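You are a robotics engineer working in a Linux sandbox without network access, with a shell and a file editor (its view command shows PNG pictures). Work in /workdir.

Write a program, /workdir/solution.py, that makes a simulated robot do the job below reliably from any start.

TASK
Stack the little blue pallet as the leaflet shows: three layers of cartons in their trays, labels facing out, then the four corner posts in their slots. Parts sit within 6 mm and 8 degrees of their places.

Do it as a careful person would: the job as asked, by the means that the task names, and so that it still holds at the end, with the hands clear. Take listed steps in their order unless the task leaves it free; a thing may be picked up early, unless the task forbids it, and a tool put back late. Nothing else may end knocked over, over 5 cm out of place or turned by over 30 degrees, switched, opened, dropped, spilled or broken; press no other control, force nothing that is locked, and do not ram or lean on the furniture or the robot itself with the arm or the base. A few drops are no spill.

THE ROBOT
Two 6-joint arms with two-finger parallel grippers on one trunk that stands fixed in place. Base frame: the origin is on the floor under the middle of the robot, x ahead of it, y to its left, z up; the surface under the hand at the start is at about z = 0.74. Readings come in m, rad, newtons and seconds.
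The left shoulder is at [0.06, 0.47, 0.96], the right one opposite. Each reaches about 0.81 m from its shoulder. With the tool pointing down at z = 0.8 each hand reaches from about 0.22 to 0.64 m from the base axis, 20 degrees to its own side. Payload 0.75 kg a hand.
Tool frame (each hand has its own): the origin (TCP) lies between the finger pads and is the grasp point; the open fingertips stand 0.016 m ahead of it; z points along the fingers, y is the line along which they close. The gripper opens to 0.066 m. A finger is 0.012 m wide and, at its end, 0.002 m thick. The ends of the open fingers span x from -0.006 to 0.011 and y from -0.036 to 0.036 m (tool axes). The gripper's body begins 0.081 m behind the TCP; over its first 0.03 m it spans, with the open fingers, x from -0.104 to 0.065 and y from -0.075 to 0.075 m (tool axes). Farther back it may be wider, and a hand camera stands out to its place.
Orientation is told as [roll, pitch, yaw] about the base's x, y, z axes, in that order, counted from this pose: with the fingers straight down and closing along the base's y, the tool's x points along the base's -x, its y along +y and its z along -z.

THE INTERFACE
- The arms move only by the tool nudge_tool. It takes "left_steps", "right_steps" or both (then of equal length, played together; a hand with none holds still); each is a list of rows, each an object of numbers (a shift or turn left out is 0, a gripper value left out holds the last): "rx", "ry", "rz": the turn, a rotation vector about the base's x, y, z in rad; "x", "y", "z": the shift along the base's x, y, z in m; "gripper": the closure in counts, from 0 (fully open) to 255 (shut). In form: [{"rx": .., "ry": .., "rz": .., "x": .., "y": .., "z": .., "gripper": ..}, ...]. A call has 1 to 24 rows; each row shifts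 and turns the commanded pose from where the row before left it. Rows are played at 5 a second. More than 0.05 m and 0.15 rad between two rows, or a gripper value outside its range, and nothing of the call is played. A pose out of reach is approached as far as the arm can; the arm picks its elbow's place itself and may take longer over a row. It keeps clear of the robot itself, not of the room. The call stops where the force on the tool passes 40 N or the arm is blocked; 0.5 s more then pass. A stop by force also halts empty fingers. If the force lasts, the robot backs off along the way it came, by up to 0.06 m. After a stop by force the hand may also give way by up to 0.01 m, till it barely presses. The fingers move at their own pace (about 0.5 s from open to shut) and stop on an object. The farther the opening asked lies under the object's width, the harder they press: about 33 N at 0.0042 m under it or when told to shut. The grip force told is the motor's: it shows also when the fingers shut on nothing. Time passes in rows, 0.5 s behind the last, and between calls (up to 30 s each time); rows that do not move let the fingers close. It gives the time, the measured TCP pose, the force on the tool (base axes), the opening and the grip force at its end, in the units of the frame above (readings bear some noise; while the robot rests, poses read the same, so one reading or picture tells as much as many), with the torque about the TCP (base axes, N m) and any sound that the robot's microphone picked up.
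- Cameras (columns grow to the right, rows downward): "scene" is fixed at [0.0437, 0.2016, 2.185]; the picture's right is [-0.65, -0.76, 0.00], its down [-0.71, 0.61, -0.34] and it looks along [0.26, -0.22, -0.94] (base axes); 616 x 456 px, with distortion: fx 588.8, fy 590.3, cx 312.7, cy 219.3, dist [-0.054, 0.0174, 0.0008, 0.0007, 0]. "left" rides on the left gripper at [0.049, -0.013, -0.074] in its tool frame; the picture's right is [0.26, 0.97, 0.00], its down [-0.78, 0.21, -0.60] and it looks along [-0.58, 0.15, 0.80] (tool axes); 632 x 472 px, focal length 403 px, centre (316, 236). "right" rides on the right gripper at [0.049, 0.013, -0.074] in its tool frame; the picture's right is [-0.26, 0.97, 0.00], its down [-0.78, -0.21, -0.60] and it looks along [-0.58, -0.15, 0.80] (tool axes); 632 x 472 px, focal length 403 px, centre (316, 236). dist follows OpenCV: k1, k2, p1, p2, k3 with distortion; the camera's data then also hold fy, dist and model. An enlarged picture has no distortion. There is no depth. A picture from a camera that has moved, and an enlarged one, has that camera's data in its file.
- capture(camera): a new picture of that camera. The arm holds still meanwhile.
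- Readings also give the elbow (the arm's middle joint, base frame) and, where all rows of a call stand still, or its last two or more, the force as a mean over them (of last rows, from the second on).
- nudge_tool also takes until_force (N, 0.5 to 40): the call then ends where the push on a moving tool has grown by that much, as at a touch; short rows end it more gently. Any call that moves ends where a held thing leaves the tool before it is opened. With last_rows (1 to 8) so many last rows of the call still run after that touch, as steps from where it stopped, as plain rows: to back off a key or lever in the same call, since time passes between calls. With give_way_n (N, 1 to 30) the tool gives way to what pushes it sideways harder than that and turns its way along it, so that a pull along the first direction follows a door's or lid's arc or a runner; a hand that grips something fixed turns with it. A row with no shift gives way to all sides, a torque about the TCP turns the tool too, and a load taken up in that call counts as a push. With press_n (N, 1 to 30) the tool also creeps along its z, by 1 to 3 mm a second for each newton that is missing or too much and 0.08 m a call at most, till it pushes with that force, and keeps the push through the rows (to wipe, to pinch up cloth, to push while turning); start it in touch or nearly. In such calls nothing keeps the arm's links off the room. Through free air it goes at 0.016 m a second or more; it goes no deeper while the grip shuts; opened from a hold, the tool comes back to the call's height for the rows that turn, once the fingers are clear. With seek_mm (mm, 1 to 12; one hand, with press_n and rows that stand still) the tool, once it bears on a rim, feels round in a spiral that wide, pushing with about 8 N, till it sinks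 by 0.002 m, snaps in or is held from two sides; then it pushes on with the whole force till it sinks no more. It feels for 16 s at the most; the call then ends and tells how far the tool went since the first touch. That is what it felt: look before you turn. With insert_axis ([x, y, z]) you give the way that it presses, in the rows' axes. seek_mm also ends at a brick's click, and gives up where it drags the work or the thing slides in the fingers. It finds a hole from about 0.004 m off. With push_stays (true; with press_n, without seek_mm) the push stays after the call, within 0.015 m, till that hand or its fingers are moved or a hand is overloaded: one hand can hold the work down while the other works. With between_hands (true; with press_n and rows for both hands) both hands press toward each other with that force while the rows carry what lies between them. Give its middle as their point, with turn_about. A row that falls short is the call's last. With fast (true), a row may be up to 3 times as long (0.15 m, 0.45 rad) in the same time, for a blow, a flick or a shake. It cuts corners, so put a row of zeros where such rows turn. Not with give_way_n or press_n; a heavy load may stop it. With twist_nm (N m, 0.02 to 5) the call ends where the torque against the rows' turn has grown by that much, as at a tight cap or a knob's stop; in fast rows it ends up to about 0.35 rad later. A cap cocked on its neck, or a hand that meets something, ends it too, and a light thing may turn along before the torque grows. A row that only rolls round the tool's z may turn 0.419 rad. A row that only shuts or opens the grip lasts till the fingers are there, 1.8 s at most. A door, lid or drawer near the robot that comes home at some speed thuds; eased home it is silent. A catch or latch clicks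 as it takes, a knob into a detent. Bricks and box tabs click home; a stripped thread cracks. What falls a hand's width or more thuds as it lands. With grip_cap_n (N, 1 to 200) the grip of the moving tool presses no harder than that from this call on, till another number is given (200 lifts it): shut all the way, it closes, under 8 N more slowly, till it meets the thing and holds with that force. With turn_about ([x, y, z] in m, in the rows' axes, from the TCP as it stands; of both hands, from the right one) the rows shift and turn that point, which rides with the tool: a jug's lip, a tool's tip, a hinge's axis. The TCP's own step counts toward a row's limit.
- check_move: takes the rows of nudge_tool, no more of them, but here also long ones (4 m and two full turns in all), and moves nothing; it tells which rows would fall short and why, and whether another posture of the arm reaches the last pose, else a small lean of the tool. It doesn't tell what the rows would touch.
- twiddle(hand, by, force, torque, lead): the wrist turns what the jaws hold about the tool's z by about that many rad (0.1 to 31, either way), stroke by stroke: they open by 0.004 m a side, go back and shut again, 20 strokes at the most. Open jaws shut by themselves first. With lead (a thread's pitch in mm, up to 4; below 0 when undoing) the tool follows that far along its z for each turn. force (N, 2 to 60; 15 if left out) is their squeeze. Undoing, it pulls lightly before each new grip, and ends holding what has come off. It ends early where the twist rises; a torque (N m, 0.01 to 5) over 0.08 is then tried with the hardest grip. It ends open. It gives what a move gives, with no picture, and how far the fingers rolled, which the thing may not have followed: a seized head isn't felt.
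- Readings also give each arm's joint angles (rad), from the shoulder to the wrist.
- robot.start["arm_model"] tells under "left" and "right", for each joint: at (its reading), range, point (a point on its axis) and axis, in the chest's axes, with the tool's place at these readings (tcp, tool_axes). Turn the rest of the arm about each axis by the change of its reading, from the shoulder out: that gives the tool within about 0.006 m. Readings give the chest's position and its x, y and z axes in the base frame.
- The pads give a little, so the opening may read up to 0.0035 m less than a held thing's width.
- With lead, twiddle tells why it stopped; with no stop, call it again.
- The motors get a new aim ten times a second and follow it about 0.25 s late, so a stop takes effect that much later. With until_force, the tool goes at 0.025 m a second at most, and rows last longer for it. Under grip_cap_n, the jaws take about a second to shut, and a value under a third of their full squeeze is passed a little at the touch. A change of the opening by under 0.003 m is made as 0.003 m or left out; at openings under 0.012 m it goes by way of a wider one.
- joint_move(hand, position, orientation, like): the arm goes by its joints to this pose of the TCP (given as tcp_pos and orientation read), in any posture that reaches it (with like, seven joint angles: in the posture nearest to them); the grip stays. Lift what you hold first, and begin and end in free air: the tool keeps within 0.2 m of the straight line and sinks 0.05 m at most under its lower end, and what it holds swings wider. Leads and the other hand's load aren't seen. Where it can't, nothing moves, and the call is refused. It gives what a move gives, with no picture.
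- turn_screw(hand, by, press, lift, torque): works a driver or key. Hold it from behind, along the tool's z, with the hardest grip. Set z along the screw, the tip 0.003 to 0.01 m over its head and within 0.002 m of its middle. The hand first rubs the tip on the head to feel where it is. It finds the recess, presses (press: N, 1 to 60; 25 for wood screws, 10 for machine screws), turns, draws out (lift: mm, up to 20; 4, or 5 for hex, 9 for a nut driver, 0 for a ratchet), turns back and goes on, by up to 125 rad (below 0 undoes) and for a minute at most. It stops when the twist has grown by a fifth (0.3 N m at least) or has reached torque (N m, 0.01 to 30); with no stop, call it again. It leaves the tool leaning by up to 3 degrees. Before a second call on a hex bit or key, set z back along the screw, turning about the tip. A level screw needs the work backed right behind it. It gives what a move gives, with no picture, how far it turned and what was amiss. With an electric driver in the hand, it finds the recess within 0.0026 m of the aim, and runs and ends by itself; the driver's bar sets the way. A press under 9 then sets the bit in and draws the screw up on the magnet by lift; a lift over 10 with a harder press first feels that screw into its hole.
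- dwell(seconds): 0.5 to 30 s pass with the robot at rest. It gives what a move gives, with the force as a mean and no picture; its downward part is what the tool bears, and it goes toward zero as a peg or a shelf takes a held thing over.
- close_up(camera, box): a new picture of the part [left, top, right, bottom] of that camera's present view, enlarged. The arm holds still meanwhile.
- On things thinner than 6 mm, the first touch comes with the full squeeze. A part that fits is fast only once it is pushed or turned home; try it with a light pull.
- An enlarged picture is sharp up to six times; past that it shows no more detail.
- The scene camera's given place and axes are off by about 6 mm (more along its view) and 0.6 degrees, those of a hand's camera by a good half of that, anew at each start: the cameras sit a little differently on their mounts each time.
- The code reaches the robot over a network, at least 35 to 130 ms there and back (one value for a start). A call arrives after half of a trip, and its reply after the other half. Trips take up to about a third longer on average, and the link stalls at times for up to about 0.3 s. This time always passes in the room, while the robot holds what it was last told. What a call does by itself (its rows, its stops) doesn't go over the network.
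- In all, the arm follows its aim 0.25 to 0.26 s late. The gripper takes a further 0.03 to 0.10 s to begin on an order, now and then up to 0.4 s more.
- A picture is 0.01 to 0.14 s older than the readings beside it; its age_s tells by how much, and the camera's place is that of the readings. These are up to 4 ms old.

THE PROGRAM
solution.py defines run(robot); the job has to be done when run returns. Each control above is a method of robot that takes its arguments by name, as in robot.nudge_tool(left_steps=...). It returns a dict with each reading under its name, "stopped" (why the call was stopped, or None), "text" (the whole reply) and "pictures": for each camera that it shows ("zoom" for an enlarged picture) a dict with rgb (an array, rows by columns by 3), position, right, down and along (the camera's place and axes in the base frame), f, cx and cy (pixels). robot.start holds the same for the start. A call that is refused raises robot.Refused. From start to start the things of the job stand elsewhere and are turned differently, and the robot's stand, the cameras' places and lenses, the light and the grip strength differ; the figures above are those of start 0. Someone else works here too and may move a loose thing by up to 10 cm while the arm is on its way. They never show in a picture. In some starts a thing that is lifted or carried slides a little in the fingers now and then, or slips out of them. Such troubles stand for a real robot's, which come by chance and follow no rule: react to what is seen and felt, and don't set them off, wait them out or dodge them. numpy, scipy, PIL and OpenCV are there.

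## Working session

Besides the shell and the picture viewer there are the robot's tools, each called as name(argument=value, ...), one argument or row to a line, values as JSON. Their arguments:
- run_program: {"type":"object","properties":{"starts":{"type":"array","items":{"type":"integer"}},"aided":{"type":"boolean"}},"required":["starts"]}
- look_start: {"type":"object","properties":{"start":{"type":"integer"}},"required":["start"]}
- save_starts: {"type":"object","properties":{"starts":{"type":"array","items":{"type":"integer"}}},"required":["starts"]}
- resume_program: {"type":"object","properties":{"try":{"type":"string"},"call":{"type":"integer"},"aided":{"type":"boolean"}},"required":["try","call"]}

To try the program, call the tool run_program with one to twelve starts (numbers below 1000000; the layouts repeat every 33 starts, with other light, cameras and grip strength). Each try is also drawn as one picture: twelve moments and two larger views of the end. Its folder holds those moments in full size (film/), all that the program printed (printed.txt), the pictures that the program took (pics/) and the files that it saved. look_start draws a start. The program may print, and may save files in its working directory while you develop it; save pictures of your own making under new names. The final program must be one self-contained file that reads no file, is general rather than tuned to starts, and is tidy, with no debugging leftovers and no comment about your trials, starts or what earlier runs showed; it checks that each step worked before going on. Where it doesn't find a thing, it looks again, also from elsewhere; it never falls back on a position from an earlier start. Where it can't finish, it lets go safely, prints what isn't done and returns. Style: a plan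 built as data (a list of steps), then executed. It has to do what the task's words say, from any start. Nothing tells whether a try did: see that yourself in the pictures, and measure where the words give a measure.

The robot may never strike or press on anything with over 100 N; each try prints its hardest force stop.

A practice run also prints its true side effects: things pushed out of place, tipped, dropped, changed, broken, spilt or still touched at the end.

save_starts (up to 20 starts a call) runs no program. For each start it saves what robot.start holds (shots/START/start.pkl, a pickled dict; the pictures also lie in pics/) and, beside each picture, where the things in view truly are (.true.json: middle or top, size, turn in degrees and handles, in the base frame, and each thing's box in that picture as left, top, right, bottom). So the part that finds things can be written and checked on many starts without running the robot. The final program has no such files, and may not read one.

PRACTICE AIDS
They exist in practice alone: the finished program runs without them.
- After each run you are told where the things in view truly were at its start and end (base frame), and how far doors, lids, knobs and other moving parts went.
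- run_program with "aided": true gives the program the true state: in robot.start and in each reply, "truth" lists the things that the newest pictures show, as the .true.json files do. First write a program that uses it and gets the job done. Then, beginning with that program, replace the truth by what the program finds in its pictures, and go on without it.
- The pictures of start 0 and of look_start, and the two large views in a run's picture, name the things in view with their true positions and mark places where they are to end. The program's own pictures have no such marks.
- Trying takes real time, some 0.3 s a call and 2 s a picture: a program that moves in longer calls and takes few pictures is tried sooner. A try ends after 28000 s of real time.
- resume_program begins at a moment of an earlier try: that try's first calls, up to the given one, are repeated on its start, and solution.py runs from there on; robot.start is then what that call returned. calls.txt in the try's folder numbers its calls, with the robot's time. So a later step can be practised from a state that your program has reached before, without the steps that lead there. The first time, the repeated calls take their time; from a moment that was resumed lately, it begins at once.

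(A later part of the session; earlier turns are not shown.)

```bash
cd /workdir && cat src/08_skills.py src/09_job.py
```

```text
# ---------------------------------------------------------------- handling the parts

IN_HAND = np.r_[np.array([0.8, 0.5, 0.8]) * MM, np.array([0.8, 1.2, 0.8]) * DEG]
SLIDE = np.r_[np.array([3, 0.5, 3]) * MM, np.array([1, 4, 1]) * DEG]
SET_DOWN = {"post": doubt(1.2, 1.5, 1.2, 2), **dict.fromkeys(("tray", *CARTONS), doubt(1.5, 0.3, 0.25, 1.5))}
POKES = np.array([(0, 0)] * 3 + [radius * np.array([np.cos(2.4 * k), np.sin(2.4 * k)])
                                 for k, radius in enumerate(np.linspace(0.7, 2, 13))]) * MM


def foot(body):
    """The lower corners of a body, in its own frame."""
    corners = body.shape.corners()
    return corners[corners[:, Z] == 0]


def pinch(body):
    """The frame of the fingertips, in that of the body between them."""
    return inverse(body.local) @ shift(*FINGERTIP)


def grips(arm, body):
    return arm.opening > max(HANDLING[body.kind].width - 5 * MM, 0.6 * MM)


class Handler:
    """Picks parts up and puts them down, looking before and after."""

    def __init__(self, cell, planner):
        self.cell, self.planner = cell, planner

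    def pick(self, arm, body, grasp):
        cell, handling, planned = self.cell, HANDLING[body.kind], body.pose()
        ready = arm.reach(planned @ grasp.tool @ STAND_OFF)
        cell.travel(arm, ready, grasp.opening)
        if not cell.look(arm, body):
            self.find(arm, body)
            cell.travel(arm, ready, grasp.opening)
        if apart(body.pose(), planned) > 0.02 or not self.planner.allows(arm, body, body.pose(), grasp):
            raise Setback(f"the {body.kind} has to be taken in another way")
        tool = body.pose() @ grasp.tool
        arm.settle(tool @ STAND_OFF, 6 * MM, tries=2)
        arm.glide([tool @ shift(z=-0.03), tool])
        askew = grasp.square is not grasp.tool
        if arm.settle(tool, 1.5 * MM, tries=3) > (8 if askew else 4) * MM:
            raise Setback(f"the fingers do not get round the {body.kind}")
        arm.grip(0)
        if not grips(arm, body) or arm.opening > handling.width + (18 if askew else 2) * MM:
            raise Setback(f"the fingers did not close on the {body.kind}")
        local = inverse(arm.pose()) @ body.pose()
        if not askew or arm.opening < handling.width - 0.8 * MM:
            local = displace(twist_of(local @ grasp.tool) * [1, 0, 1, 0, 1, 0]) @ inverse(grasp.square)
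        if body in cell.load():
            self.jostle()
        body.attach(arm, local, np.zeros(6))
        body.loosen(IN_HAND * (4 if askew else 1), pinch(body))
        arm.held = body
        arm.glide(raised(arm.pose(), handling.hover))

    def find(self, arm, body):
        """Looks from farther off, and from several sides, for a part that does not show under the hand."""
        base, before = body.column()[-1], body.pose()
        for side in slanted_sides(arm, before)[:3]:
            if self.cell.inspect(arm, body, sides=[side]):
                return
            if base.lost or apart(body.pose(), before) > 0.01:
                break
        else:
            self.cell.lose(body)
        raise Setback(f"the {body.kind} is not where it should be")

    def check_load(self, arm):
        """Measures how the load sits in the fingers, and what else shows. Returns the parts found."""
        cell, body, view = self.cell, arm.held, arm.photograph()
        if not grips(arm, body):
            raise Setback(f"the {body.kind} has slipped out of the fingers")
        found = []
        for slide in (0.15, 1, 2.5)[:1 if body.kind == "tray" else 3]:
            if not found:
                body.loosen(SLIDE * slide, pinch(body))
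                found += [body] * bool(cell.measure(view, body, max_reach=130))
        found += cell.review(view)
        cell.study(view, found)
        return found

    def holding(self, arm, target):
        """The tool pose that puts the load at a target."""
        return target @ inverse(arm.held.local)

    def bring(self, arm, target, tolerance, tries=4):
        """Moves the load until its foot is within a tolerance of a pose."""
        arm.settle(self.holding(arm, target), tolerance, carry(arm.held.local, foot(arm.held)), tries)

    def offsets(self, arm, target):
        return carry(arm.held.pose(), foot(arm.held)) - carry(target, foot(arm.held))

    def sink(self, arm, target, press=0.0):
        """Moves the load gently down to a pose, or a little past it; tells how high above the pose it stays."""
        arm.glide(self.holding(arm, raised(target, -press)), GENTLE, free=False)
        return self.offsets(arm, target)[:, Z].mean()

    def lower(self, arm, target, tolerances=()):
        """Brings the load all but to rest, anew for each tolerance that it misses; tells how high it stays."""
        for tolerance in (*tolerances, np.inf):
            for press in (0, 2 * MM, 4 * MM):
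                height = self.sink(arm, target, press)
                if height < 1.5 * MM:
                    break
            if height > 1.5 * MM or norm(self.offsets(arm, target)[:, :2], axis=1).max() < tolerance:
                return height
            arm.glide(raised(arm.pose(), 0.003), GENTLE)

    def release(self, arm, support, target):
        """Opens the fingers, draws back and looks at the part."""
        body, pose = arm.held, arm.held.pose()
        resting = target if body.kind == "post" and support else upright(*pose[:2, 3], heading(pose), target[Z, 3])
        if body.kind == "tray" and support:
            resting = support.nearest_twin(resting)
        arm.grip(HANDLING[body.kind].grasps[0].opening)
        arm.held = None
        body.attach(support, resting if support is None else inverse(support.pose()) @ resting, SET_DOWN[body.kind])
        arm.glide(arm.pose() @ STAND_OFF)
        if not self.cell.look(arm, body):
            self.find(arm, body)

    def set_down(self, arm, spot):
        body = arm.held
        self.cell.travel(arm, arm.reach(self.holding(arm, raised(spot, HANDLING[body.kind].hover))))
        self.check_load(arm)
        self.bring(arm, raised(spot, 0.008), 3 * MM, 2)
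        if self.lower(arm, spot) > 0.009:
            raise Setback(f"something is under the {body.kind}")
        self.release(arm, None, spot)

    def let_go(self, arm):
        """The last resort: lowers the load until it meets something, and opens the fingers."""
        for _ in range(40):
            if self.sink(arm, raised(arm.held.pose(), -0.008)) > 0.005:
                break
        arm.grip(min(arm.opening + 0.014, WIDE_OPEN))
        self.cell.lose(arm.held)
        arm.held = None
        arm.glide(arm.pose() @ STAND_OFF)

    def jostle(self, force=1.0):
        """Allows for the pallet and its top layer having been nudged."""
        self.cell.pallet.loosen(force * doubt(0.3, 0, 0, 0.15))
        for body in self.cell.top_layer():
            body.loosen(force * doubt(0.5, 0.05, 0.05, 0.4))

    def approach(self, arm, target):
        """Carries the load to above the stack, so that the stack shows beside it, and checks both."""
        body, tool = arm.held, self.holding(arm, target)
        side = np.sign(0.01 * HANDS[arm.hand] - body.local[Y, 3])
        across = (self.cell.pallet.pose() - tool @ shift(y=0.03 * side))[:2, 3]
        poses = np.array([shift(*share * across, height) @ tool for share, height in grid((1, 0.7, 0.3, 0), (0.1, 0.07))])
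        joints, reached = arm.solve(poses)
        found = []
        for goal in joints[reached][::3]:
            self.cell.travel(arm, goal)
            found = self.check_load(arm)
            if any(part is not body for part in found):
                break
        else:
            if reached.any():
                raise Setback("the stack does not show where it should be")
        if not self.planner.allows(arm, body, target, present_grasp(body)):
            raise Setback(f"the {body.kind} has slid too far in the fingers")

    def stack_tray(self, arm, support, seat):
        def goal(height):
            return self.cell.pallet.pose() @ raised(seat, height)

        self.approach(arm, goal(0))
        self.cell.travel(arm, arm.reach(self.holding(arm, goal(0.04))))
        arm.glide(self.holding(arm, goal(0.008)))
        self.check_load(arm)
        height = self.lower(arm, goal(0), np.array([0.7, 0.8, 0.9, 1.1, 1.4]) * MM)
        self.jostle()
        if height > 0.007:
            raise Setback("the tray does not go down")
        self.release(arm, support, goal(0))

    def stack_carton(self, arm, tray, seat):
        """Comes down outside the neighbours, moves in to pass the tray's rim, and sets the carton down."""
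        carton, local = arm.held, raised(seat, -tray.seat()[Z, 3])

        def goal(height, outward=0.0):
            return tray.pose() @ shift(*outward * np.sign(seat[:2, 3]), height) @ local

        self.approach(arm, goal(0))
        self.cell.travel(arm, arm.reach(self.holding(arm, goal(0.052, 0.006))))
        arm.glide([self.holding(arm, goal(height, 0.006)) for height in (0.045, 0.021)])
        for inward in (1.2 * MM, 2.8 * MM, 4.5 * MM):
            if carton not in self.check_load(arm):
                raise Setback("the carton does not sit in the fingers as it should")
            self.bring(arm, goal(0.018, -inward), 1.5 * MM, 3)
            if self.sink(arm, goal(0.005, -inward)) < 3.5 * MM and self.lower(arm, goal(0), [2 * MM]) < 4 * MM:
                self.jostle()
                return self.release(arm, tray, goal(0))
            arm.glide(raised(arm.pose(), 0.012))
            self.jostle(4)
        raise Setback("the carton does not go down")

    def insert_post(self, arm, pallet, seat):
        """Lines the foot up with its slot by eye and pokes, in a widening ring, until it goes in."""
        post = arm.held

        def goal(height, aside=(0.0, 0.0)):
            return pallet.pose() @ seat @ shift(*aside, (DECK - SLOT_FLOOR) * MM + height)

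        self.cell.travel(arm, arm.reach(self.holding(arm, goal(0.011, (0.012, 0.012)))))
        found = self.check_load(arm)
        if post not in found or len(found) < 2 or not self.planner.allows(arm, post, goal(-0.022), present_grasp(post)):
            raise Setback("the post cannot be lined up with its slot")
        for aside in POKES:
            for _ in range(3):
                self.bring(arm, goal(0.004, aside), 0.6 * MM, 2)
                self.check_load(arm)
                if norm(self.offsets(arm, goal(0, aside)).mean(0)[:2]) < 0.8 * MM:
                    break
            if self.sink(arm, goal(0, aside), 0.005) < -0.002 and self.sink(arm, goal(0, aside), 0.013) < -0.008:
                break
            arm.glide(raised(arm.pose(), 0.004 - min(self.offsets(arm, goal(0))[:, Z].mean(), 0)), GENTLE)
            self.jostle()
            self.check_load(arm)
        else:
            raise Setback("the post does not find its slot")
        self.sink(arm, pallet.pose() @ seat, 0.002)
        self.jostle()
        self.release(arm, pallet, pallet.pose() @ seat)

    def drag(self, stroke):
        """Presses the fingertips lightly on top of a body and draws it along."""
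        cell, (_, arm, body, tools, opening) = self.cell, stroke
        start = body.pose()
        cell.travel(arm, arm.reach(raised(tools[0], 0.04)), max(opening, 0.04))
        if not cell.look(arm, body):
            self.find(arm, body)
            cell.travel(arm, arm.reach(raised(tools[0], 0.04)), max(opening, 0.04))
        if apart(body.pose(), start) > 0.012:
            raise Setback(f"the {body.kind} is not where it was")
        tools = shift(*(body.pose() - start)[:3, 3]) @ tools
        arm.glide(raised(tools[0], 0.012), opening=opening)
        arm.glide([raised(tools[0], 0.004), raised(tools[0], -DRAG_PRESS)], free=False)
        arm.glide(raised(tools, -DRAG_PRESS), 0.012, free=False)
        body.attach(None, flattened(shift(*(arm.pose() - tools[0])[:3, 3]) @ body.pose()), doubt(10, 0.3, 0.15, 12))
        arm.rise(0.04)
        if not cell.inspect(arm, body, 0.28):
            cell.lose(body)
            raise Setback(f"the {body.kind} did not follow the hand")


# ---------------------------------------------------------------- the job

Slot = namedtuple("Slot", "kind pose under")
Step = namedtuple("Step", "name action slot")
LAYERS = (("brown", 1), ("yellow", -1), ("brown", 1))
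ATTEMPTS = 8


def poses_for(body, slot):
    """The ways in which a body may sit in a slot; a carton has its label on the slot's +y side."""
    quarters = range(4) if body.kind == "tray" else [2 * (body.kind in CARTONS and body.label < 0)]
    return [slot.pose @ turn(Z, k * QUARTER) for k in quarters]


def misfit(body, slot):
    """How far a stacked body's middle is from its place, and by what angle it is turned."""
    middle = shift(*body.shape.corners().mean(0))
    twists = [twist_of(inverse(pose @ middle) @ body.seat() @ middle) for pose in poses_for(body, slot)]
    return min(((norm(twist[:3]), norm(twist[3:])) for twist in twists), key=lambda pair: pair[1])


def fits(body, slot, leeway):
    """Whether a body sits well: neatly with no leeway, just within the job's measure with a leeway of 1."""
    distance, angle = misfit(body, slot)
    overhang = np.abs(carry(body.seat(), foot(body))[:, :2]).max() - body.shape.high[:, X].max()
    return (distance < (3.6 + 2 * leeway) * MM and angle < (4 + 3.5 * leeway) * DEG
            and (body.kind != "tray" or overhang < (1.1 + 2.9 * leeway) * MM))


class Job:
    """The steps of the plan. Each one looks at the state of things first, so it can be begun again."""

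    def __init__(self, robot, slots):
        self.cell, self.slots = Cell(robot), slots
        self.planner = Planner(self.cell)
        self.handler = Handler(self.cell, self.planner)
        self.calibrated, self.placings = [], {id(slot): 0 for slot in slots}

    def take_stock(self):
        cell = self.cell
        cell.survey_from_above()
        for arm in 2 * list(cell.arms.values()):
            if arm not in self.calibrated:
                self.calibrated += [arm] * cell.calibrate(arm)
            if arm not in self.calibrated:
                cell.sweep()
        cell.sweep()
        if cell.pallet.lost or len(self.calibrated) < len(cell.arms):
            raise Setback("the pallet is not to be seen")

    def account_for_all(self):
        self.cell.glance()
        if any(not body.searched for body in self.cell.missing()):
            self.cell.search()
        if self.cell.pallet.lost:
            self.cell.pallet.searched = False
            raise Setback("the pallet is not to be seen")

    def set_aside(self, moves):
        move = first_move(moves)
        with self.planner.trying(move):
            self.handler.pick(move.arm, move.body, move.grasp)
            self.handler.set_down(move.arm, move.target)

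    def fetch_pallet(self):
        cell, planner = self.cell, self.planner
        self.account_for_all()
        planner.choose_way()
        for _ in range(10):
            blockers = planner.blockers(planner.way)
            if not blockers:
                break
            self.set_aside(planner.stop_over(body) for body in blockers)
            self.account_for_all()
        if planner.blockers(planner.way) != []:
            raise Setback("the pallet's way is not clear")
        for goal in (planner.way[len(planner.way) // 2 - 1], planner.way[-1]):
            for _ in range(4):
                if apart(cell.pallet.pose(), goal) > 0.014:
                    self.handler.drag(first_move([planner.stroke(cell.pallet, goal)]))
        if apart(cell.pallet.pose(), planner.way[-1]) > 0.025:
            raise Setback("the pallet does not come")
        planner.way = []

    def occupant(self, slot):
        near = [body for body in self.cell.load() if body.kind == slot.kind and misfit(body, slot)[0] < 0.025]
        return near[0] if near else None

    def holds(self, slot, leeway=1.0):
        return slot is None or self.occupant(slot) is not None and fits(self.occupant(slot), slot, leeway)

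    def in_the_way(self, slot):
        """What has to come off the pallet before a slot can be worked on, in that order."""
        load, seated = self.cell.load(), [self.occupant(other) for other in self.slots]
        posts = [body for body in load if body.kind == "post"]
        above = [body for body in load if "post" not in (body.kind, slot.kind) and body is not self.occupant(slot)
                 and body.seat()[Z, 3] > slot.pose[Z, 3] + 1.5 * MM]
        lifts_tray = "tray" in [slot.kind] + [body.kind for body in above]
        return posts * lifts_tray + [body for body in load if body in above or body not in seated]

    def fill(self, slot):
        """Gets a part of the right kind into a slot, by way of the table if no single move does it."""
        cell, planner = self.cell, self.planner
        for _ in range(20):
            if self.holds(slot, min(self.placings[id(slot)] / 8, 1)) or not self.holds(slot.under):
                return
            self.account_for_all()
            if self.in_the_way(slot):
                self.set_aside([planner.stop_over(self.in_the_way(slot)[0])])
                continue
            loose = [body for body in cell.present(cell.load()) if body.kind == slot.kind]
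            loose.sort(key=lambda body: apart(body.pose(), cell.pallet.pose()))
            choice = [self.occupant(slot)] if self.occupant(slot) else loose
            targets = {body: [cell.pallet.pose() @ pose for pose in poses_for(body, slot)] for body in choice}
            moves = [planner.direct(body, targets[body]) for body in choice]
            move = cheapest([m._replace(cost=m.cost + 12 * apart(m.body.pose(), cell.pallet.pose())) for m in moves if m])
            if move is None:
                self.bring_nearer(choice, targets)
            elif slot.kind in CARTONS and abs(move.body.label) < LABEL_SURE:
                if not cell.read_label(move.body):
                    self.set_aside([planner.stop_over(move.body)])
            else:
                self.place(move, slot)
        raise Setback(f"no {slot.kind} stays in its place")

    def bring_nearer(self, choice, targets):
        """Carries one of some parts to a better place, or else draws it nearer, or else clears the way to it."""
        planner = self.planner
        move = first(planner.stop_over(body, targets[body]) for body in choice)
        far = [body for body in choice if move is None and body.kind in CARTONS and body.parent is None]
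        stroke = first(planner.draw_in(body) for body in far)
        if stroke is not None:
            self.handler.drag(stroke)
        else:
            self.set_aside(itertools.chain([move], map(planner.make_room, choice)))

    def place(self, move, slot):
        cell, handler = self.cell, self.handler
        seat = inverse(cell.pallet.pose()) @ move.target
        support = cell.pallet if slot.under is None else self.occupant(slot.under)
        put = {"tray": handler.stack_tray, "post": handler.insert_post}.get(slot.kind, handler.stack_carton)
        with self.planner.trying(move):
            handler.pick(move.arm, move.body, move.grasp)
            put(move.arm, support, seat)
        self.placings[id(slot)] += 1
        cell.survey_stack(move.arm)

    def recover(self):
        """Gets the hands empty and up after a setback, and sees whether the stack has suffered."""
        cell = self.cell
        for arm in cell.arms.values():
            if arm.held is not None and not grips(arm, arm.held):
                cell.lose(arm.held)
                arm.held = None
            if arm.held is None and arm.opening < 0.055:
                arm.grip(min(arm.opening + 0.014, WIDE_OPEN))
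            cell.disengage(arm)
            if arm.held is not None:
                self.handler.set_down(arm, first_move([self.planner.stop_over(arm.held, holder=arm)]).target)
        if cell.load():
            cell.survey_stack(self.planner.builder)

    def stand_clear(self):
        for arm in self.cell.arms.values():
            self.cell.park(arm)

    def withdraw(self):
        """Ends safely when the job cannot be finished."""
        with contextlib.suppress(Setback, self.cell.robot.Refused):
            self.recover()
        for arm in self.cell.arms.values():
            if arm.held is not None:
                self.handler.let_go(arm)
        self.stand_clear()


def make_plan():
    plan = [Step("find the parts", Job.take_stock, None), Step("draw the pallet within reach", Job.fetch_pallet, None)]
    tray = None
    for layer, (colour, mirror) in enumerate(LAYERS):
        floor = (DECK + layer * (TRAY_FLOOR + CARTON_HEIGHT)) * MM
        tray = Slot("tray", shift(z=floor), tray)
        plan.append(Step(f"tray {layer + 1}", Job.fill, tray))
        for k in range(4):
            pose = turn(Z, -mirror * k * QUARTER) @ shift(mirror * 23 * MM, 43 * MM, floor + TRAY_FLOOR * MM)
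            plan.append(Step(f"carton {k + 1} of layer {layer + 1}", Job.fill, Slot(colour, pose, tray)))
    for corner in range(4):
        plan.append(Step(f"post {corner + 1}", Job.fill, Slot("post", post_seat(corner, 76, SLOT_FLOOR), None)))
    return plan + [Step("stand clear", Job.stand_clear, None)]


def carry_out(job, step):
    trouble = None
    for _ in range(ATTEMPTS):
        try:
            if trouble is not None:
                job.recover()
            return step.action(job, *[step.slot] * (step.slot is not None))
        except (Setback, job.cell.robot.Refused, np.linalg.LinAlgError) as setback:
            trouble = setback
    raise GiveUp(trouble)


def run(robot):
    plan = make_plan()
    job, done = Job(robot, [step.slot for step in plan if step.slot]), 0
    try:
        for _ in range(3 * len(plan)):
            carry_out(job, plan[done])
            done = next((k for k in range(done + 1) if not job.holds(plan[k].slot)), done + 1)
            if done == len(plan):
                print("The pallet is stacked.")
                return
        raise GiveUp("the stack keeps shifting")
    except GiveUp as reason:
        print(f"Stopped because {reason}. Not done: {', '.join(step.name for step in plan[done:])}.")
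    with contextlib.suppress(Setback, robot.Refused):
        job.withdraw()
```

```bash
cd /workdir && cat dev/build.py dev/hook.py dev/common.py dev/full.py dev/show.sh dev/lib.py tmp/ed.py
```

```text
import sys,glob
src=''.join(open(f).read() for f in sorted(glob.glob('/workdir/src/*.py')))
if sys.argv[1]!='final':
    src+=open('/workdir/dev/hook.py').read()+open('/workdir/dev/common.py').read()+open('/workdir/dev/'+sys.argv[1]+'.py').read()
compile(src,'solution.py','exec'); open('/workdir/solution.py','w').write(src); print(len(src.splitlines()),'lines')

# ======== development hook (never in the final program)
import threading as _th, os as _os, sys as _sys, faulthandler as _fh, pickle as _pk, time as _time, types as _types, zlib as _zl, traceback as _tb
np.set_printoptions(precision=2,suppress=True,linewidth=220)
def _dog(seconds):
    def bite():
        log('WATCHDOG'); 
        try: _fh.dump_traceback(file=_LOG)
        except Exception: pass
        print('WATCHDOG',flush=True); _os._exit(3)
    t=_th.Timer(seconds,bite); t.daemon=True; t.start()
_LOG=None; _STATE=dict(clock=0,calls=0,pics=0,truth=None,cell=None,view=None,draw=None)
def log(*a):
    if _LOG: print('%6.1f c%d'%(_STATE['clock'],_STATE['calls']),*a,file=_LOG,flush=True)
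    else: print(*a)
def name(b): return f"{b.kind}{_STATE['cell'].bodies.index(b)}"
def mmdeg(T): return twist_of(T)/doubt(1,1,1,1)
class _Robot:
    def __init__(s,r): s._r=r; s.start=r.start; s.Refused=r.Refused
    def __getattr__(s,k):
        f=getattr(s._r,k)
        def call(**kw):
            r=f(**kw); _STATE['calls']+=1; _STATE['clock']=r.get('clock',_STATE['clock'])
            if r.get('truth'): _STATE['truth']=r['truth']
            if r.get('stopped'): log('STOPPED',r['stopped'],r['text'][:500])
            elif 'sound' in r.get('text','') or 'thud' in r.get('text',''): log('SOUND',r['text'][-300:])
            for p in r.get('pictures',{}).values(): _STATE['pic']=p
            _STATE['reply']=r
            return r
        return call
def snapshot(cell):
    idx={id(n):i for i,n in enumerate(cell.belief.nodes)}; out=[]
    for n in cell.belief.nodes:
        d={k:v for k,v in n.__dict__.items() if k not in('belief','robot','mount','camera','parent','held')}
        d['parent']=idx.get(id(n.parent)); 
        if isinstance(n,Arm): d['held']=idx.get(id(n.held))
        out.append(d)
    return dict(nodes=out,P=cell.belief.covariance.astype(np.float64),mat=cell.mat_tint,clock=_STATE['clock'],calls=_STATE['calls'])
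def restore(cell,s):
    N=cell.belief.nodes
    for n,d in zip(N,s['nodes']):
        n.__dict__.update(d); n.parent=None if d['parent'] is None else N[d['parent']]
        if 'held' in d: n.held=None if d['held'] is None else N[d['held']]
    cell.belief.covariance=s['P'].copy(); cell.mat_tint=s['mat']
def _flush():
    v=_STATE['view']
    if v is not None and v._n:
        cv2.imwrite('v%03d.jpg'%v._n,v._im,[1,80]); _STATE['view']=None
def _install(files=True):
    ci=Cell.__init__
    def init(s,robot): ci(s,robot); _STATE['cell']=s
    Cell.__init__=init
    vc=View.classify
    def classify(v,mat):
        vc(v,mat)
        if files: _flush()
        _STATE['pics']+=1; v._n=_STATE['pics']; _STATE['view']=v
        im=v.rgb[:,:,::-1].copy(); im[v.hidden>0]=(im[v.hidden>0]*.7+[60,0,0]).astype(np.uint8); v._im=cv2.resize(im,None,fx=1.5,fy=1.5,interpolation=cv2.INTER_CUBIC)
        c=_STATE['cell']; cam=c.belief.nodes.index(v.camera)
        log('VIEW',v._n,'cam',{3:'left',7:'right'}.get(cam,'scene'))
        if files:
            p={k:x for k,x in _STATE['pic'].items() if k!='rgb'}; p['png']=cv2.imencode('.png',v.rgb)[1]
            with open('snaps.pkl','ab') as f: _pk.dump((v._n,_zl.compress(_pk.dumps(dict(s=snapshot(c),cam=cam,pic=p,hidden=v.hidden,mat=mat,truth=_STATE['truth'])),1)),f)
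    View.classify=classify
    cm=Cell.match
    def match(s,view,body,guess=None,max_reach=60):
        m=cm(s,view,body,guess,max_reach)
        if m is not None and hasattr(view,'_im'):
            ok=m.share>.55 and m.length>.04 and (m.support>.2 or body.in_hand()); S=view.edge_samples(body.shape,m.pose,s.scene([body]))
            if S is not None:
                for p in view.project(carry(m.pose,S.points))[0]: cv2.circle(view._im,tuple(np.round((p*1.5+.25)*8).astype(int).tolist()),9,(0,255,0) if ok else (0,0,255),-1,shift=3)
            log('   ',name(body).ljust(9),'ok' if ok else 'NO','sh %.2f su %.2f L %3d chi %4.1f'%(m.share,m.support,m.length/MM,m.surprise),mmdeg(inverse(body.pose())@m.pose))
        elif max_reach==60: log('   ',name(body),'no match')
        return m
    Cell.match=match
    si=Setback.__init__
    def sinit(s,*a): si(s,*a); log('SETBACK',*a); _STATE['sb']=_STATE.get('sb',0)+1
    Setback.__init__=sinit
def report(cell):
    tr=_STATE['truth'] or []
    for b in cell.bodies:
        s=''
        if tr and not b.lost and b.kind not in('post','rack','leaflet'):
            t=min(tr,key=lambda t:norm(b.centre()-t['centre'])); s=f"err {(b.centre()-t['centre'])/MM} yaw {wrap(heading(b.pose())/DEG-t['yaw'],360/b.shape.symmetry):.1f}"
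            if b.kind in CARTONS: s+=' label %.1f %s'%(b.label,'ok' if b.label*np.cos(heading(b.pose())-t['yaw']*DEG)<0 else 'WRONG' if b.label else '?')
        log(name(b).ljust(9),'LOST' if b.lost else '',b.centre()*1000,'%.1f'%(heading(b.pose())/DEG),s)
    for a in cell.arms.values():
        P=cell.belief.covariance
        log(a.hand,'off',a.offsets/DEG,'base',mmdeg(inverse(SHOULDERS[a.hand])@a.parent.local),'mount',mmdeg(inverse(camera_mount(a.hand))@a.mount.local),'lag',a.extra_lag.ravel()/DEG)
def devrun(robot,body,seconds):
    global _LOG
    _LOG=open('log.txt','w'); _dog(seconds); _install(); _STATE['truth']=robot.start.get('truth'); t=_time.time()
    try: body(_Robot(robot))
    except Exception: log(_tb.format_exc()); print(_tb.format_exc()[-600:])
    _flush()
    if _STATE['cell']: report(_STATE['cell'])
    print('real %.0f s, cpu %.0f s, %d pictures'%(_time.time()-t,_time.process_time(),_STATE['pics']))
def truth_of(b):
    tr=_STATE['truth']; t=min(tr,key=lambda t:norm(b.centre()-t['centre'])); return t['centre'],t['yaw'],t['tilt']
def keep(cell):
    with open('keep.pkl','ab') as f: _pk.dump((_STATE['calls'],snapshot(cell)),f)
    log('KEEP')
def stock(robot):
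    cell=Cell(robot); cell.survey_from_above()
    for arm in cell.arms.values(): cell.calibrate(arm)
    cell.sweep()
    return cell
def prepare(robot):
    cell=stock(robot)
    P=Planner(cell); H=Handler(cell,P); P.choose_way(); log('way',P.way[3][:2,3],P.way[-1][:2,3])
    for _ in range(6):
        B=P.blockers(P.way)
        if not B: break
        m=cheapest([P.stop_over(b) for b in B[:3]]); log('MOVE',m.arm.hand,name(m.body),m.cost,m.target[:2,3])
        H.pick(m.arm,m.body,m.grasp); H.set_down(m.arm,m.target)
    for goal in (P.way[3],P.way[-1]):
        for _ in range(3):
            if apart(cell.pallet.pose(),goal)<.012: break
            H.drag_pallet(goal); log('dragged',cell.pallet.centre(),heading(cell.pallet.pose())/DEG)
    P.way=[]
    return cell,P,H
def zoom(arm,point,fn,half=60):
    v=_STATE['view']; p=v.project(point[None])[0][0]; p=np.clip(p,[half,half*.75],[632-half,472-half*.75])
    im=arm.robot.close_up(camera=arm.hand,box=[int(p[0]-half),int(p[1]-half*.75),int(p[0]+half),int(p[1]+half*.75)])['pictures']['zoom']['rgb']; cv2.imwrite(fn,im[:,:,::-1])
_run=run
def _wrap(cls,fn,before=None,after=None):
    f=getattr(cls,fn)
    def g(s,*a,**k):
        if before: before(s,*a,**k)
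        r=f(s,*a,**k)
        if after: after(s,r,*a,**k)
        return r
    setattr(cls,fn,g)
def _gd(g): return 'tilt %.0f %s'%(lean(g.tool@DOWN)/DEG,'ROUGH' if g.rough else '')
_wrap(Handler,'pick',lambda s,arm,b,g:log('PICK',arm.hand,name(b),np.round(b.centre()[:2],2),_gd(g)),lambda s,r,arm,b,g:log('  gap %.1f'%(arm.opening/MM)))
_wrap(Handler,'set_down',lambda s,arm,t:log('SETDOWN',np.round(t[:2,3],2)))
_wrap(Handler,'sink',None,lambda s,r,arm,t,*a:log('    sink %.1f'%(r/MM),(s.offsets(arm,t).mean(0)@t[:3,:2])/MM))
_wrap(Cell,'survey_stack',None,lambda s,r,arm:log('  stack',*['%s%s'%(name(b),np.round([b.seat()[0,3]/MM,b.seat()[1,3]/MM,wrap(heading(b.seat()),QUARTER)/DEG],1)) for b in s.top_layer()]))
_wrap(Cell,'lose',lambda s,b:log('LOSE',name(b)))
_wrap(Handler,'release',lambda s,arm,p,t:_STATE.update(b=arm.held),lambda s,r,arm,p,t:log('  released',name(_STATE['b']),mmdeg(inverse(p.pose()@_STATE.get('pl',np.eye(4)) if 0 else t)@_STATE['b'].pose())))
_wrap(Handler,'drag',lambda s,st:log('DRAG',st.arm.hand,name(st.body),st.body.centre()[:2]*1000,(st.tools[-1]-st.tools[0])[:2,3]*1000,'tilt %.0f'%(lean(st.tools[0]@DOWN)/DEG)),lambda s,r,st:log('DRAGGED',st.body.centre()[:2]*1000))
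_wrap(Cell,'search',lambda s:log('SEARCH',[name(b) for b in s.missing()]),lambda s,r:log('SEARCHED',[name(b) for b in s.missing()]))
_wrap(Cell,'adopt',None,lambda s,r,v,b,g:log('ADOPT',name(b),r,g[:2,3]) if _STATE['pics']>8 else 0)
_co=carry_out
def _keep(job):
    with open('keep.pkl','ab') as f: _pk.dump((_STATE['calls'],_zl.compress(_pk.dumps(dict(s=snapshot(job.cell),step=_STATE['step'])),1)),f)
def carry_out(job,step):
    _STATE['job']=job; _STATE['step']=step.name; _keep(job); log('STEP',step.name); _co(job,step)
def _summary():
    job=_STATE['job']; out=[]
    for sl in job.slots:
        b=job.occupant(sl)
        out.append('-' if b is None else '%s%.1f'%(b.kind[0],misfit(b,sl)[0]/MM))
    print('worst',max([o[1:] for o in out]),'placed',sum(o!='-' for o in out),'| setbacks',_STATE.get('sb',0)); log('SUMMARY',*out)
def body(robot):
    try: _run(robot)
    finally: _summary()
def run(robot): devrun(robot,body,2500)
#!/bin/bash
# show.sh run start [from to]: the main events of a log
awk -v a=${3:-0} -v b=${4:-99999} '$1>=a && $1<=b' /workdir/runs/$1_start$2/log.txt | grep -v -E '^ *[0-9.]+ c[0-9]+     |VIEW|  gap|^ *[0-9.]+ c[0-9]+ (pallet0|leaflet1|rack2|tray[0-9]|yellow[0-9]|brown[0-9]+|post[0-9]+|left|right) ' | cut -c1-${W:-120}
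import glob,pickle,json,os,zlib,sys,time
os.environ['OMP_NUM_THREADS']='1'
for _f in sorted(glob.glob('/workdir/src/*.py')): exec(compile(open(_f).read(),_f,'exec'))
exec(open('/workdir/dev/hook.py').read())
class Stub:
    class Refused(Exception): pass
    def __init__(s,start): s.start=pickle.load(open(f'/workdir/shots/{start%33}/start.pkl','rb'))
def layout(s):
    th={}
    for c in ['scene','left','right']:
        for t in json.load(open(f'/workdir/shots/{s}/pics/000_{c}.true.json'))['things']: th[(t['name'],tuple(t['centre']))]=t
    return list(th.values())
def snaps(run):
    out={}
    with open(glob.glob(f'/workdir/runs/{run}/snaps.pkl')[0],'rb') as f:
        for _ in range(5000):
            try: n,z=pickle.load(f); out[n]=z
            except Exception: break
    return out
def load_view(cell,z,state=True):
    d=pickle.loads(zlib.decompress(z))
    if state: restore(cell,d['s'])
    p=d['pic']; p['rgb']=cv2.imdecode(p['png'],1); v=View(p,cell.belief.nodes[d['cam']]); v.hidden=d['hidden']; _STATE['truth']=d['truth']; v.classify(d['mat']); return v,d
def undistorted(p):
    K=np.array([[p['f'],0,p['cx']-.5],[0,p['fy'],p['cy']-.5],[0,0,1]]); K2=K.copy(); K2[1,1]=p['f']
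    return dict(p,rgb=cv2.undistort(p['rgb'],K,np.array(p['dist'],float),None,K2))
def keeps(run):
    out=[]
    with open(f'/workdir/runs/{run}/keep.pkl','rb') as f:
        for _ in range(500):
            try: c,z=pickle.load(f); out.append((c,pickle.loads(zlib.decompress(z))))
            except Exception: break
    return out
def state(z): return pickle.loads(zlib.decompress(z))
def sub(f,a,b,n=1):
    f='/workdir/src/'+[x for x in __import__('os').listdir('/workdir/src') if x.startswith(f)][0]
    s=open(f).read(); assert s.count(a)>=1,(f,a); open(f,'w').write(s.replace(a,b,n))
def func(f,start,new):
    """replaces the def that begins with `start` (with its indentation) by new text"""
    import re
    f='/workdir/src/'+[x for x in __import__('os').listdir('/workdir/src') if x.startswith(f)][0]
    L=open(f).read().split('\n'); i=[k for k,l in enumerate(L) if l.startswith(start)]; assert len(i)==1,(f,start,i); i=i[0]
    ind=len(start)-len(start.lstrip()); j=i+1
    while j<len(L) and (not L[j].strip() or len(L[j])-len(L[j].lstrip())>ind): j+=1
    while not L[j-1].strip(): j-=1
    L[i:j]=new.strip('\n').split('\n') if new else []
    if not new: del L[i]
    open(f,'w').write('\n'.join(L))
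```

```bash
cd /workdir && cat dev/sim.py dev/exp_far.py tmp/ov.py; ls runs | tail -15
```

```text
# offline: run the real job logic on true layouts with ideal handling, without the robot
exec(open('/workdir/dev/lib.py').read())
racks=pickle.load(open('/workdir/tmp/racks.pkl','rb'))
def true_cell(s,cell=None,noise=0,rng=None):
    cell=cell or Cell(Stub(s)); _STATE['cell']=cell
    L={}
    for t in layout(s): L[(t['name'],round(t['centre'][0],2),round(t['centre'][1],2))]=t
    v=View(undistorted(cell.scene_picture),cell.overhead); v.classify(v.mat_tint())
    C=[t for t in L.values() if 'carton' in t['name']]; ys=[]
    G=v.detect('pallet')+v.detect('tray')+v.detect('brown')+v.detect('yellow'); pairs=[]
    for g in G:
        t=min(L.values(),key=lambda t:norm(t['centre'][:2]-g[:2,3])); pairs.append(g[:2,3]-t['centre'][:2])
    off=np.median(pairs,0)
    for t in C:
        P=carry(upright(*(t['centre'][:2]+off),t['yaw']*DEG),grid((-30,-15,0,15,30),(-15,-9,9,15),(40,))*MM); px=v.project(P)[0]
        y,b=v.lookup(v.colours['yellow'],px).sum(),v.lookup(v.colours['brown'],px).sum(); ys.append((y-b)/(y+b+2)-t['centre'][1])
    yel=set(np.argsort(ys)[-4:])
    for t in L.values():
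        kind='pallet' if 'pallet' in t['name'] else 'tray' if 'tray' in t['name'] else 'yellow' if C.index(t) in yel else 'brown'
        b=[b for b in cell.missing() if b.kind==kind]
        if not b: print('extra',t); continue
        b=b[0]; b.lost=False; b.local=upright(*t['centre'][:2],t['yaw']*DEG); b.label=-3
    for b,k in((cell.rack,'rack'),(cell.leaflet,'leaflet')):
        b.local=flattened(racks[s%33][k]); b.lost=False
    if cell.leaflet.local[0,3]<.5: cell.leaflet.local=upright(.71,0.03,0)
    return cell
def tag(arm,b,g): return f"{arm.hand[0]}{name(b)[0]}{name(b)[-2:].lstrip('wnyt')}{'R' if g.rough else ''}"
OUT=[]
class Ideal(Handler):
    def pick(s,arm,b,g):
        s.tag=tag(arm,b,g); arm.reading=arm.reach(b.pose()@g.tool@STAND_OFF); b.attach(arm,inverse(g.square),np.zeros(6)); arm.held=b
    def put(s,arm,parent,pose,mark):
        b=arm.held; arm.held=None; b.attach(parent,pose if parent is None else inverse(parent.pose())@pose,np.zeros(6)); OUT.append(mark+s.tag); arm.reading=PARKED
    def set_down(s,arm,spot): s.put(arm,None,spot,'~')
    def stack_tray(s,arm,sup,seat): s.put(arm,sup,s.cell.pallet.pose()@seat,'')
    stack_carton=insert_post=stack_tray
    def drag(s,st):
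        d=(st.tools[-1]-st.tools[0])[:3,3]; d*=1-.006/norm(d); st.body.local=shift(*d)@st.body.local
        OUT.append(f"DRAG-{st.arm.hand[0]}-{name(st.body)}({norm(d)*1000:.0f}mm,side{abs(d@st.body.local[:3,1])/norm(d):.1f},tilt{lean(st.tools[0]@DOWN)/DEG:.0f})" if st.body.kind!='pallet' else '>')
def simulate(s,prepare=None):
    t0=time.time(); OUT.clear(); plan=make_plan(); job=Job(Stub(s),[p.slot for p in plan if p.slot]); cell=true_cell(s,job.cell)
    job.handler=Ideal(cell,job.planner); job.account_for_all=lambda:0; cell.survey_stack=lambda a:0
    for a in cell.arms.values(): a.reading=PARKED
    if prepare: prepare(cell)
    try:
        for p in plan[1:-1]: p.action(job,*[p.slot]*(p.slot is not None))
    except (Setback,GiveUp) as e: OUT.append(f'STUCK {p.name}: {e}')
    g=cell.pallet.pose(); print(s,'lost%d'%len(cell.missing()),'r%.3f'%apart(g,SHOULDERS['right']),*[o for o in OUT if o[0] in '~>DSl' or 'R' in o],'n',len(OUT),'t%.0f'%(time.time()-t0),flush=True)
    return job
if __name__=='__main__':
    for s in eval(sys.argv[1]): simulate(s)
def _snap(run,n):
    with open(f'/workdir/runs/{run}/snaps.pkl','rb') as f:
        for _ in range(3000):
            k,z=_pk.load(f)
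            if k==n: return _pk.loads(_zl.decompress(z))['s']
def resumed(robot,run,n,start):
    st=_pk.load(open(f'/workdir/shots/{start%33}/start.pkl','rb')); robot.start=st
    cell=Cell(robot); restore(cell,_snap(run,n)); return cell
def body(robot):
    cell=resumed(robot,'019_start33',88,33)
    P=Planner(cell); H=Handler(cell,P); arm=cell.arms['left']
    b=min([b for b in cell.present() if b.kind=='brown'],key=lambda b:norm(b.centre()[:2]-[.462,.217]))
    def F(): 
        r=robot.dwell(seconds=.5); arm.read(r); return np.array(r['left_force'])
    way=1
    for kind,t in (('tilt',50),('tilt',40),('tilt',30),('tilt',20),('rev',40),('rev',25),('skew',45),('skew',55),('hook',50),('tilt',45),('tilt',35),('tilt',25),('tilt',10)):
        p=b.pose(); out=p[:3,3]-SHOULDERS['left'][:3,3]; out=p[:3,1]*np.sign(p[:3,1]@out); yaw=np.arctan2(out[1],out[0]); top=p[:3,3]+[0,0,.04]; over=12; op=0.
        if kind=='tilt': T=fingers_at(top-.003*out+[0,0,.005*np.sin(t*DEG)],yaw,t*DEG)
        if kind=='rev': T=fingers_at(top+.004*out+[0,0,.009*np.sin(t*DEG)],yaw+np.pi,-t*DEG)
        if kind=='skew':
            op=.036; T=fingers_at(top-.010*out,yaw+QUARTER,0,-t*DEG)
            if T[:3,2]@out<0: T=fingers_at(top-.010*out,yaw+QUARTER,0,t*DEG)
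            T=T@shift(y=-op/2*np.sign(T[2,1]))
        if kind=='hook': T=fingers_at(top+.034*out+[0,0,.000],yaw,t*DEG); over=9
        w=1 if kind in('skew','hook') else way
        tools=shift(*np.outer(-.016*w*out,np.linspace(0,1,3)))@T
        j,ok=arm.solve(np.concatenate([tools,raised(tools[:1],.03)]),.603)
        room=cell.obstacles([b]).clearance(*arm.balls(j,op)).min()
        if not ok.all() or room<.003: print(kind,t,'not possible',ok,room,j[0]); continue
        cell.travel(arm,arm.reach(raised(tools[0],.03)),.05); cell.look(arm,b); c0=truth_of(b)
        arm.glide(raised(tools[0],0.012),opening=op); f0=F()
        arm.follow(arm.solve(np.array([raised(tools[0],0.004),raised(tools[0],-over*MM)]))[0],CAREFUL,free=False); z0=(arm.pose()-tools[0])[2,3]; f1=F()
        arm.follow(arm.solve(raised(tools,-over*MM))[0],0.012,free=False); moved=(arm.pose()-tools[0])[:3,3]; f2=F()
        arm.rise(.04); arm.grip(.06); arm.photograph(); c1=truth_of(b); got=-(np.array(c1[0])-c0[0])@out/MM
        print(kind,t,'z0 %.1f'%(z0/MM),'hand %.1f z %.1f'%(-moved@out/MM,moved[2]/MM),'thing %.1f'%got,'yaw',c1[1]-c0[1],'Fz',f1[2],f2[2])
        if abs(got)>5: way=-np.sign(got)
        b.attach(None,flattened(shift(*(np.array(c1[0])-c0[0]))@b.pose()),doubt(3,.3,.15,8))
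def run(robot): devrun(robot,body,400)
exec(open('/workdir/dev/lib.py').read())
run=sys.argv[1]; S=snaps(run); cell=Cell(Stub(int(run.split('start')[1]))); _STATE['cell']=cell
ims=[]; bi=int(sys.argv[2]); K=6
for n in eval(sys.argv[3]):
    v,d=load_view(cell,S[n]); b=cell.bodies[bi]
    if b.in_hand():
        b.loosen(SLIDE*.15,pinch(b)); cell.measure(v,b,max_reach=130)
    cell.review(v)
    p=v.project(carry(b.pose(),np.array([[-.008,-.008,0]])))[0][0]; x,y=np.clip(p,[42,32],[590,440]).astype(int)
    im=cv2.resize(v.rgb[y-32:y+32,x-42:x+42,::-1],None,fx=K,fy=K,interpolation=cv2.INTER_CUBIC)
    for body,col in ((b,(0,255,0)),(cell.pallet,(0,0,255))):
        E=body.shape.edges; P=(E[:,:1]+np.linspace(0,1,90)[None,:,None]*(E[:,1:]-E[:,:1])).reshape(-1,3); P=carry(body.pose(),P); P=P[v.in_sight(P,cell.scene())]
        for q in v.project(P)[0]: 
            q=(q-[x-42,y-32]+.5)*K-.5; cv2.circle(im,tuple(np.round(q).astype(int).tolist()),0,col,-1)
    cv2.putText(im,str(n),(5,20),0,.6,(0,0,255)); ims.append(im)
cv2.imwrite('/workdir/tmp/a.png',np.vstack([np.hstack(ims[k:k+3]) for k in range(0,len(ims),3)]))
024_start770
024_start820
024_start828
025_start1029
025_start1071
025_start1091
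025_start1126
025_start1180
025_start1199
025_start1249
025_start1284
025_start1300
025_start1340
025_start1384
025_start990
```

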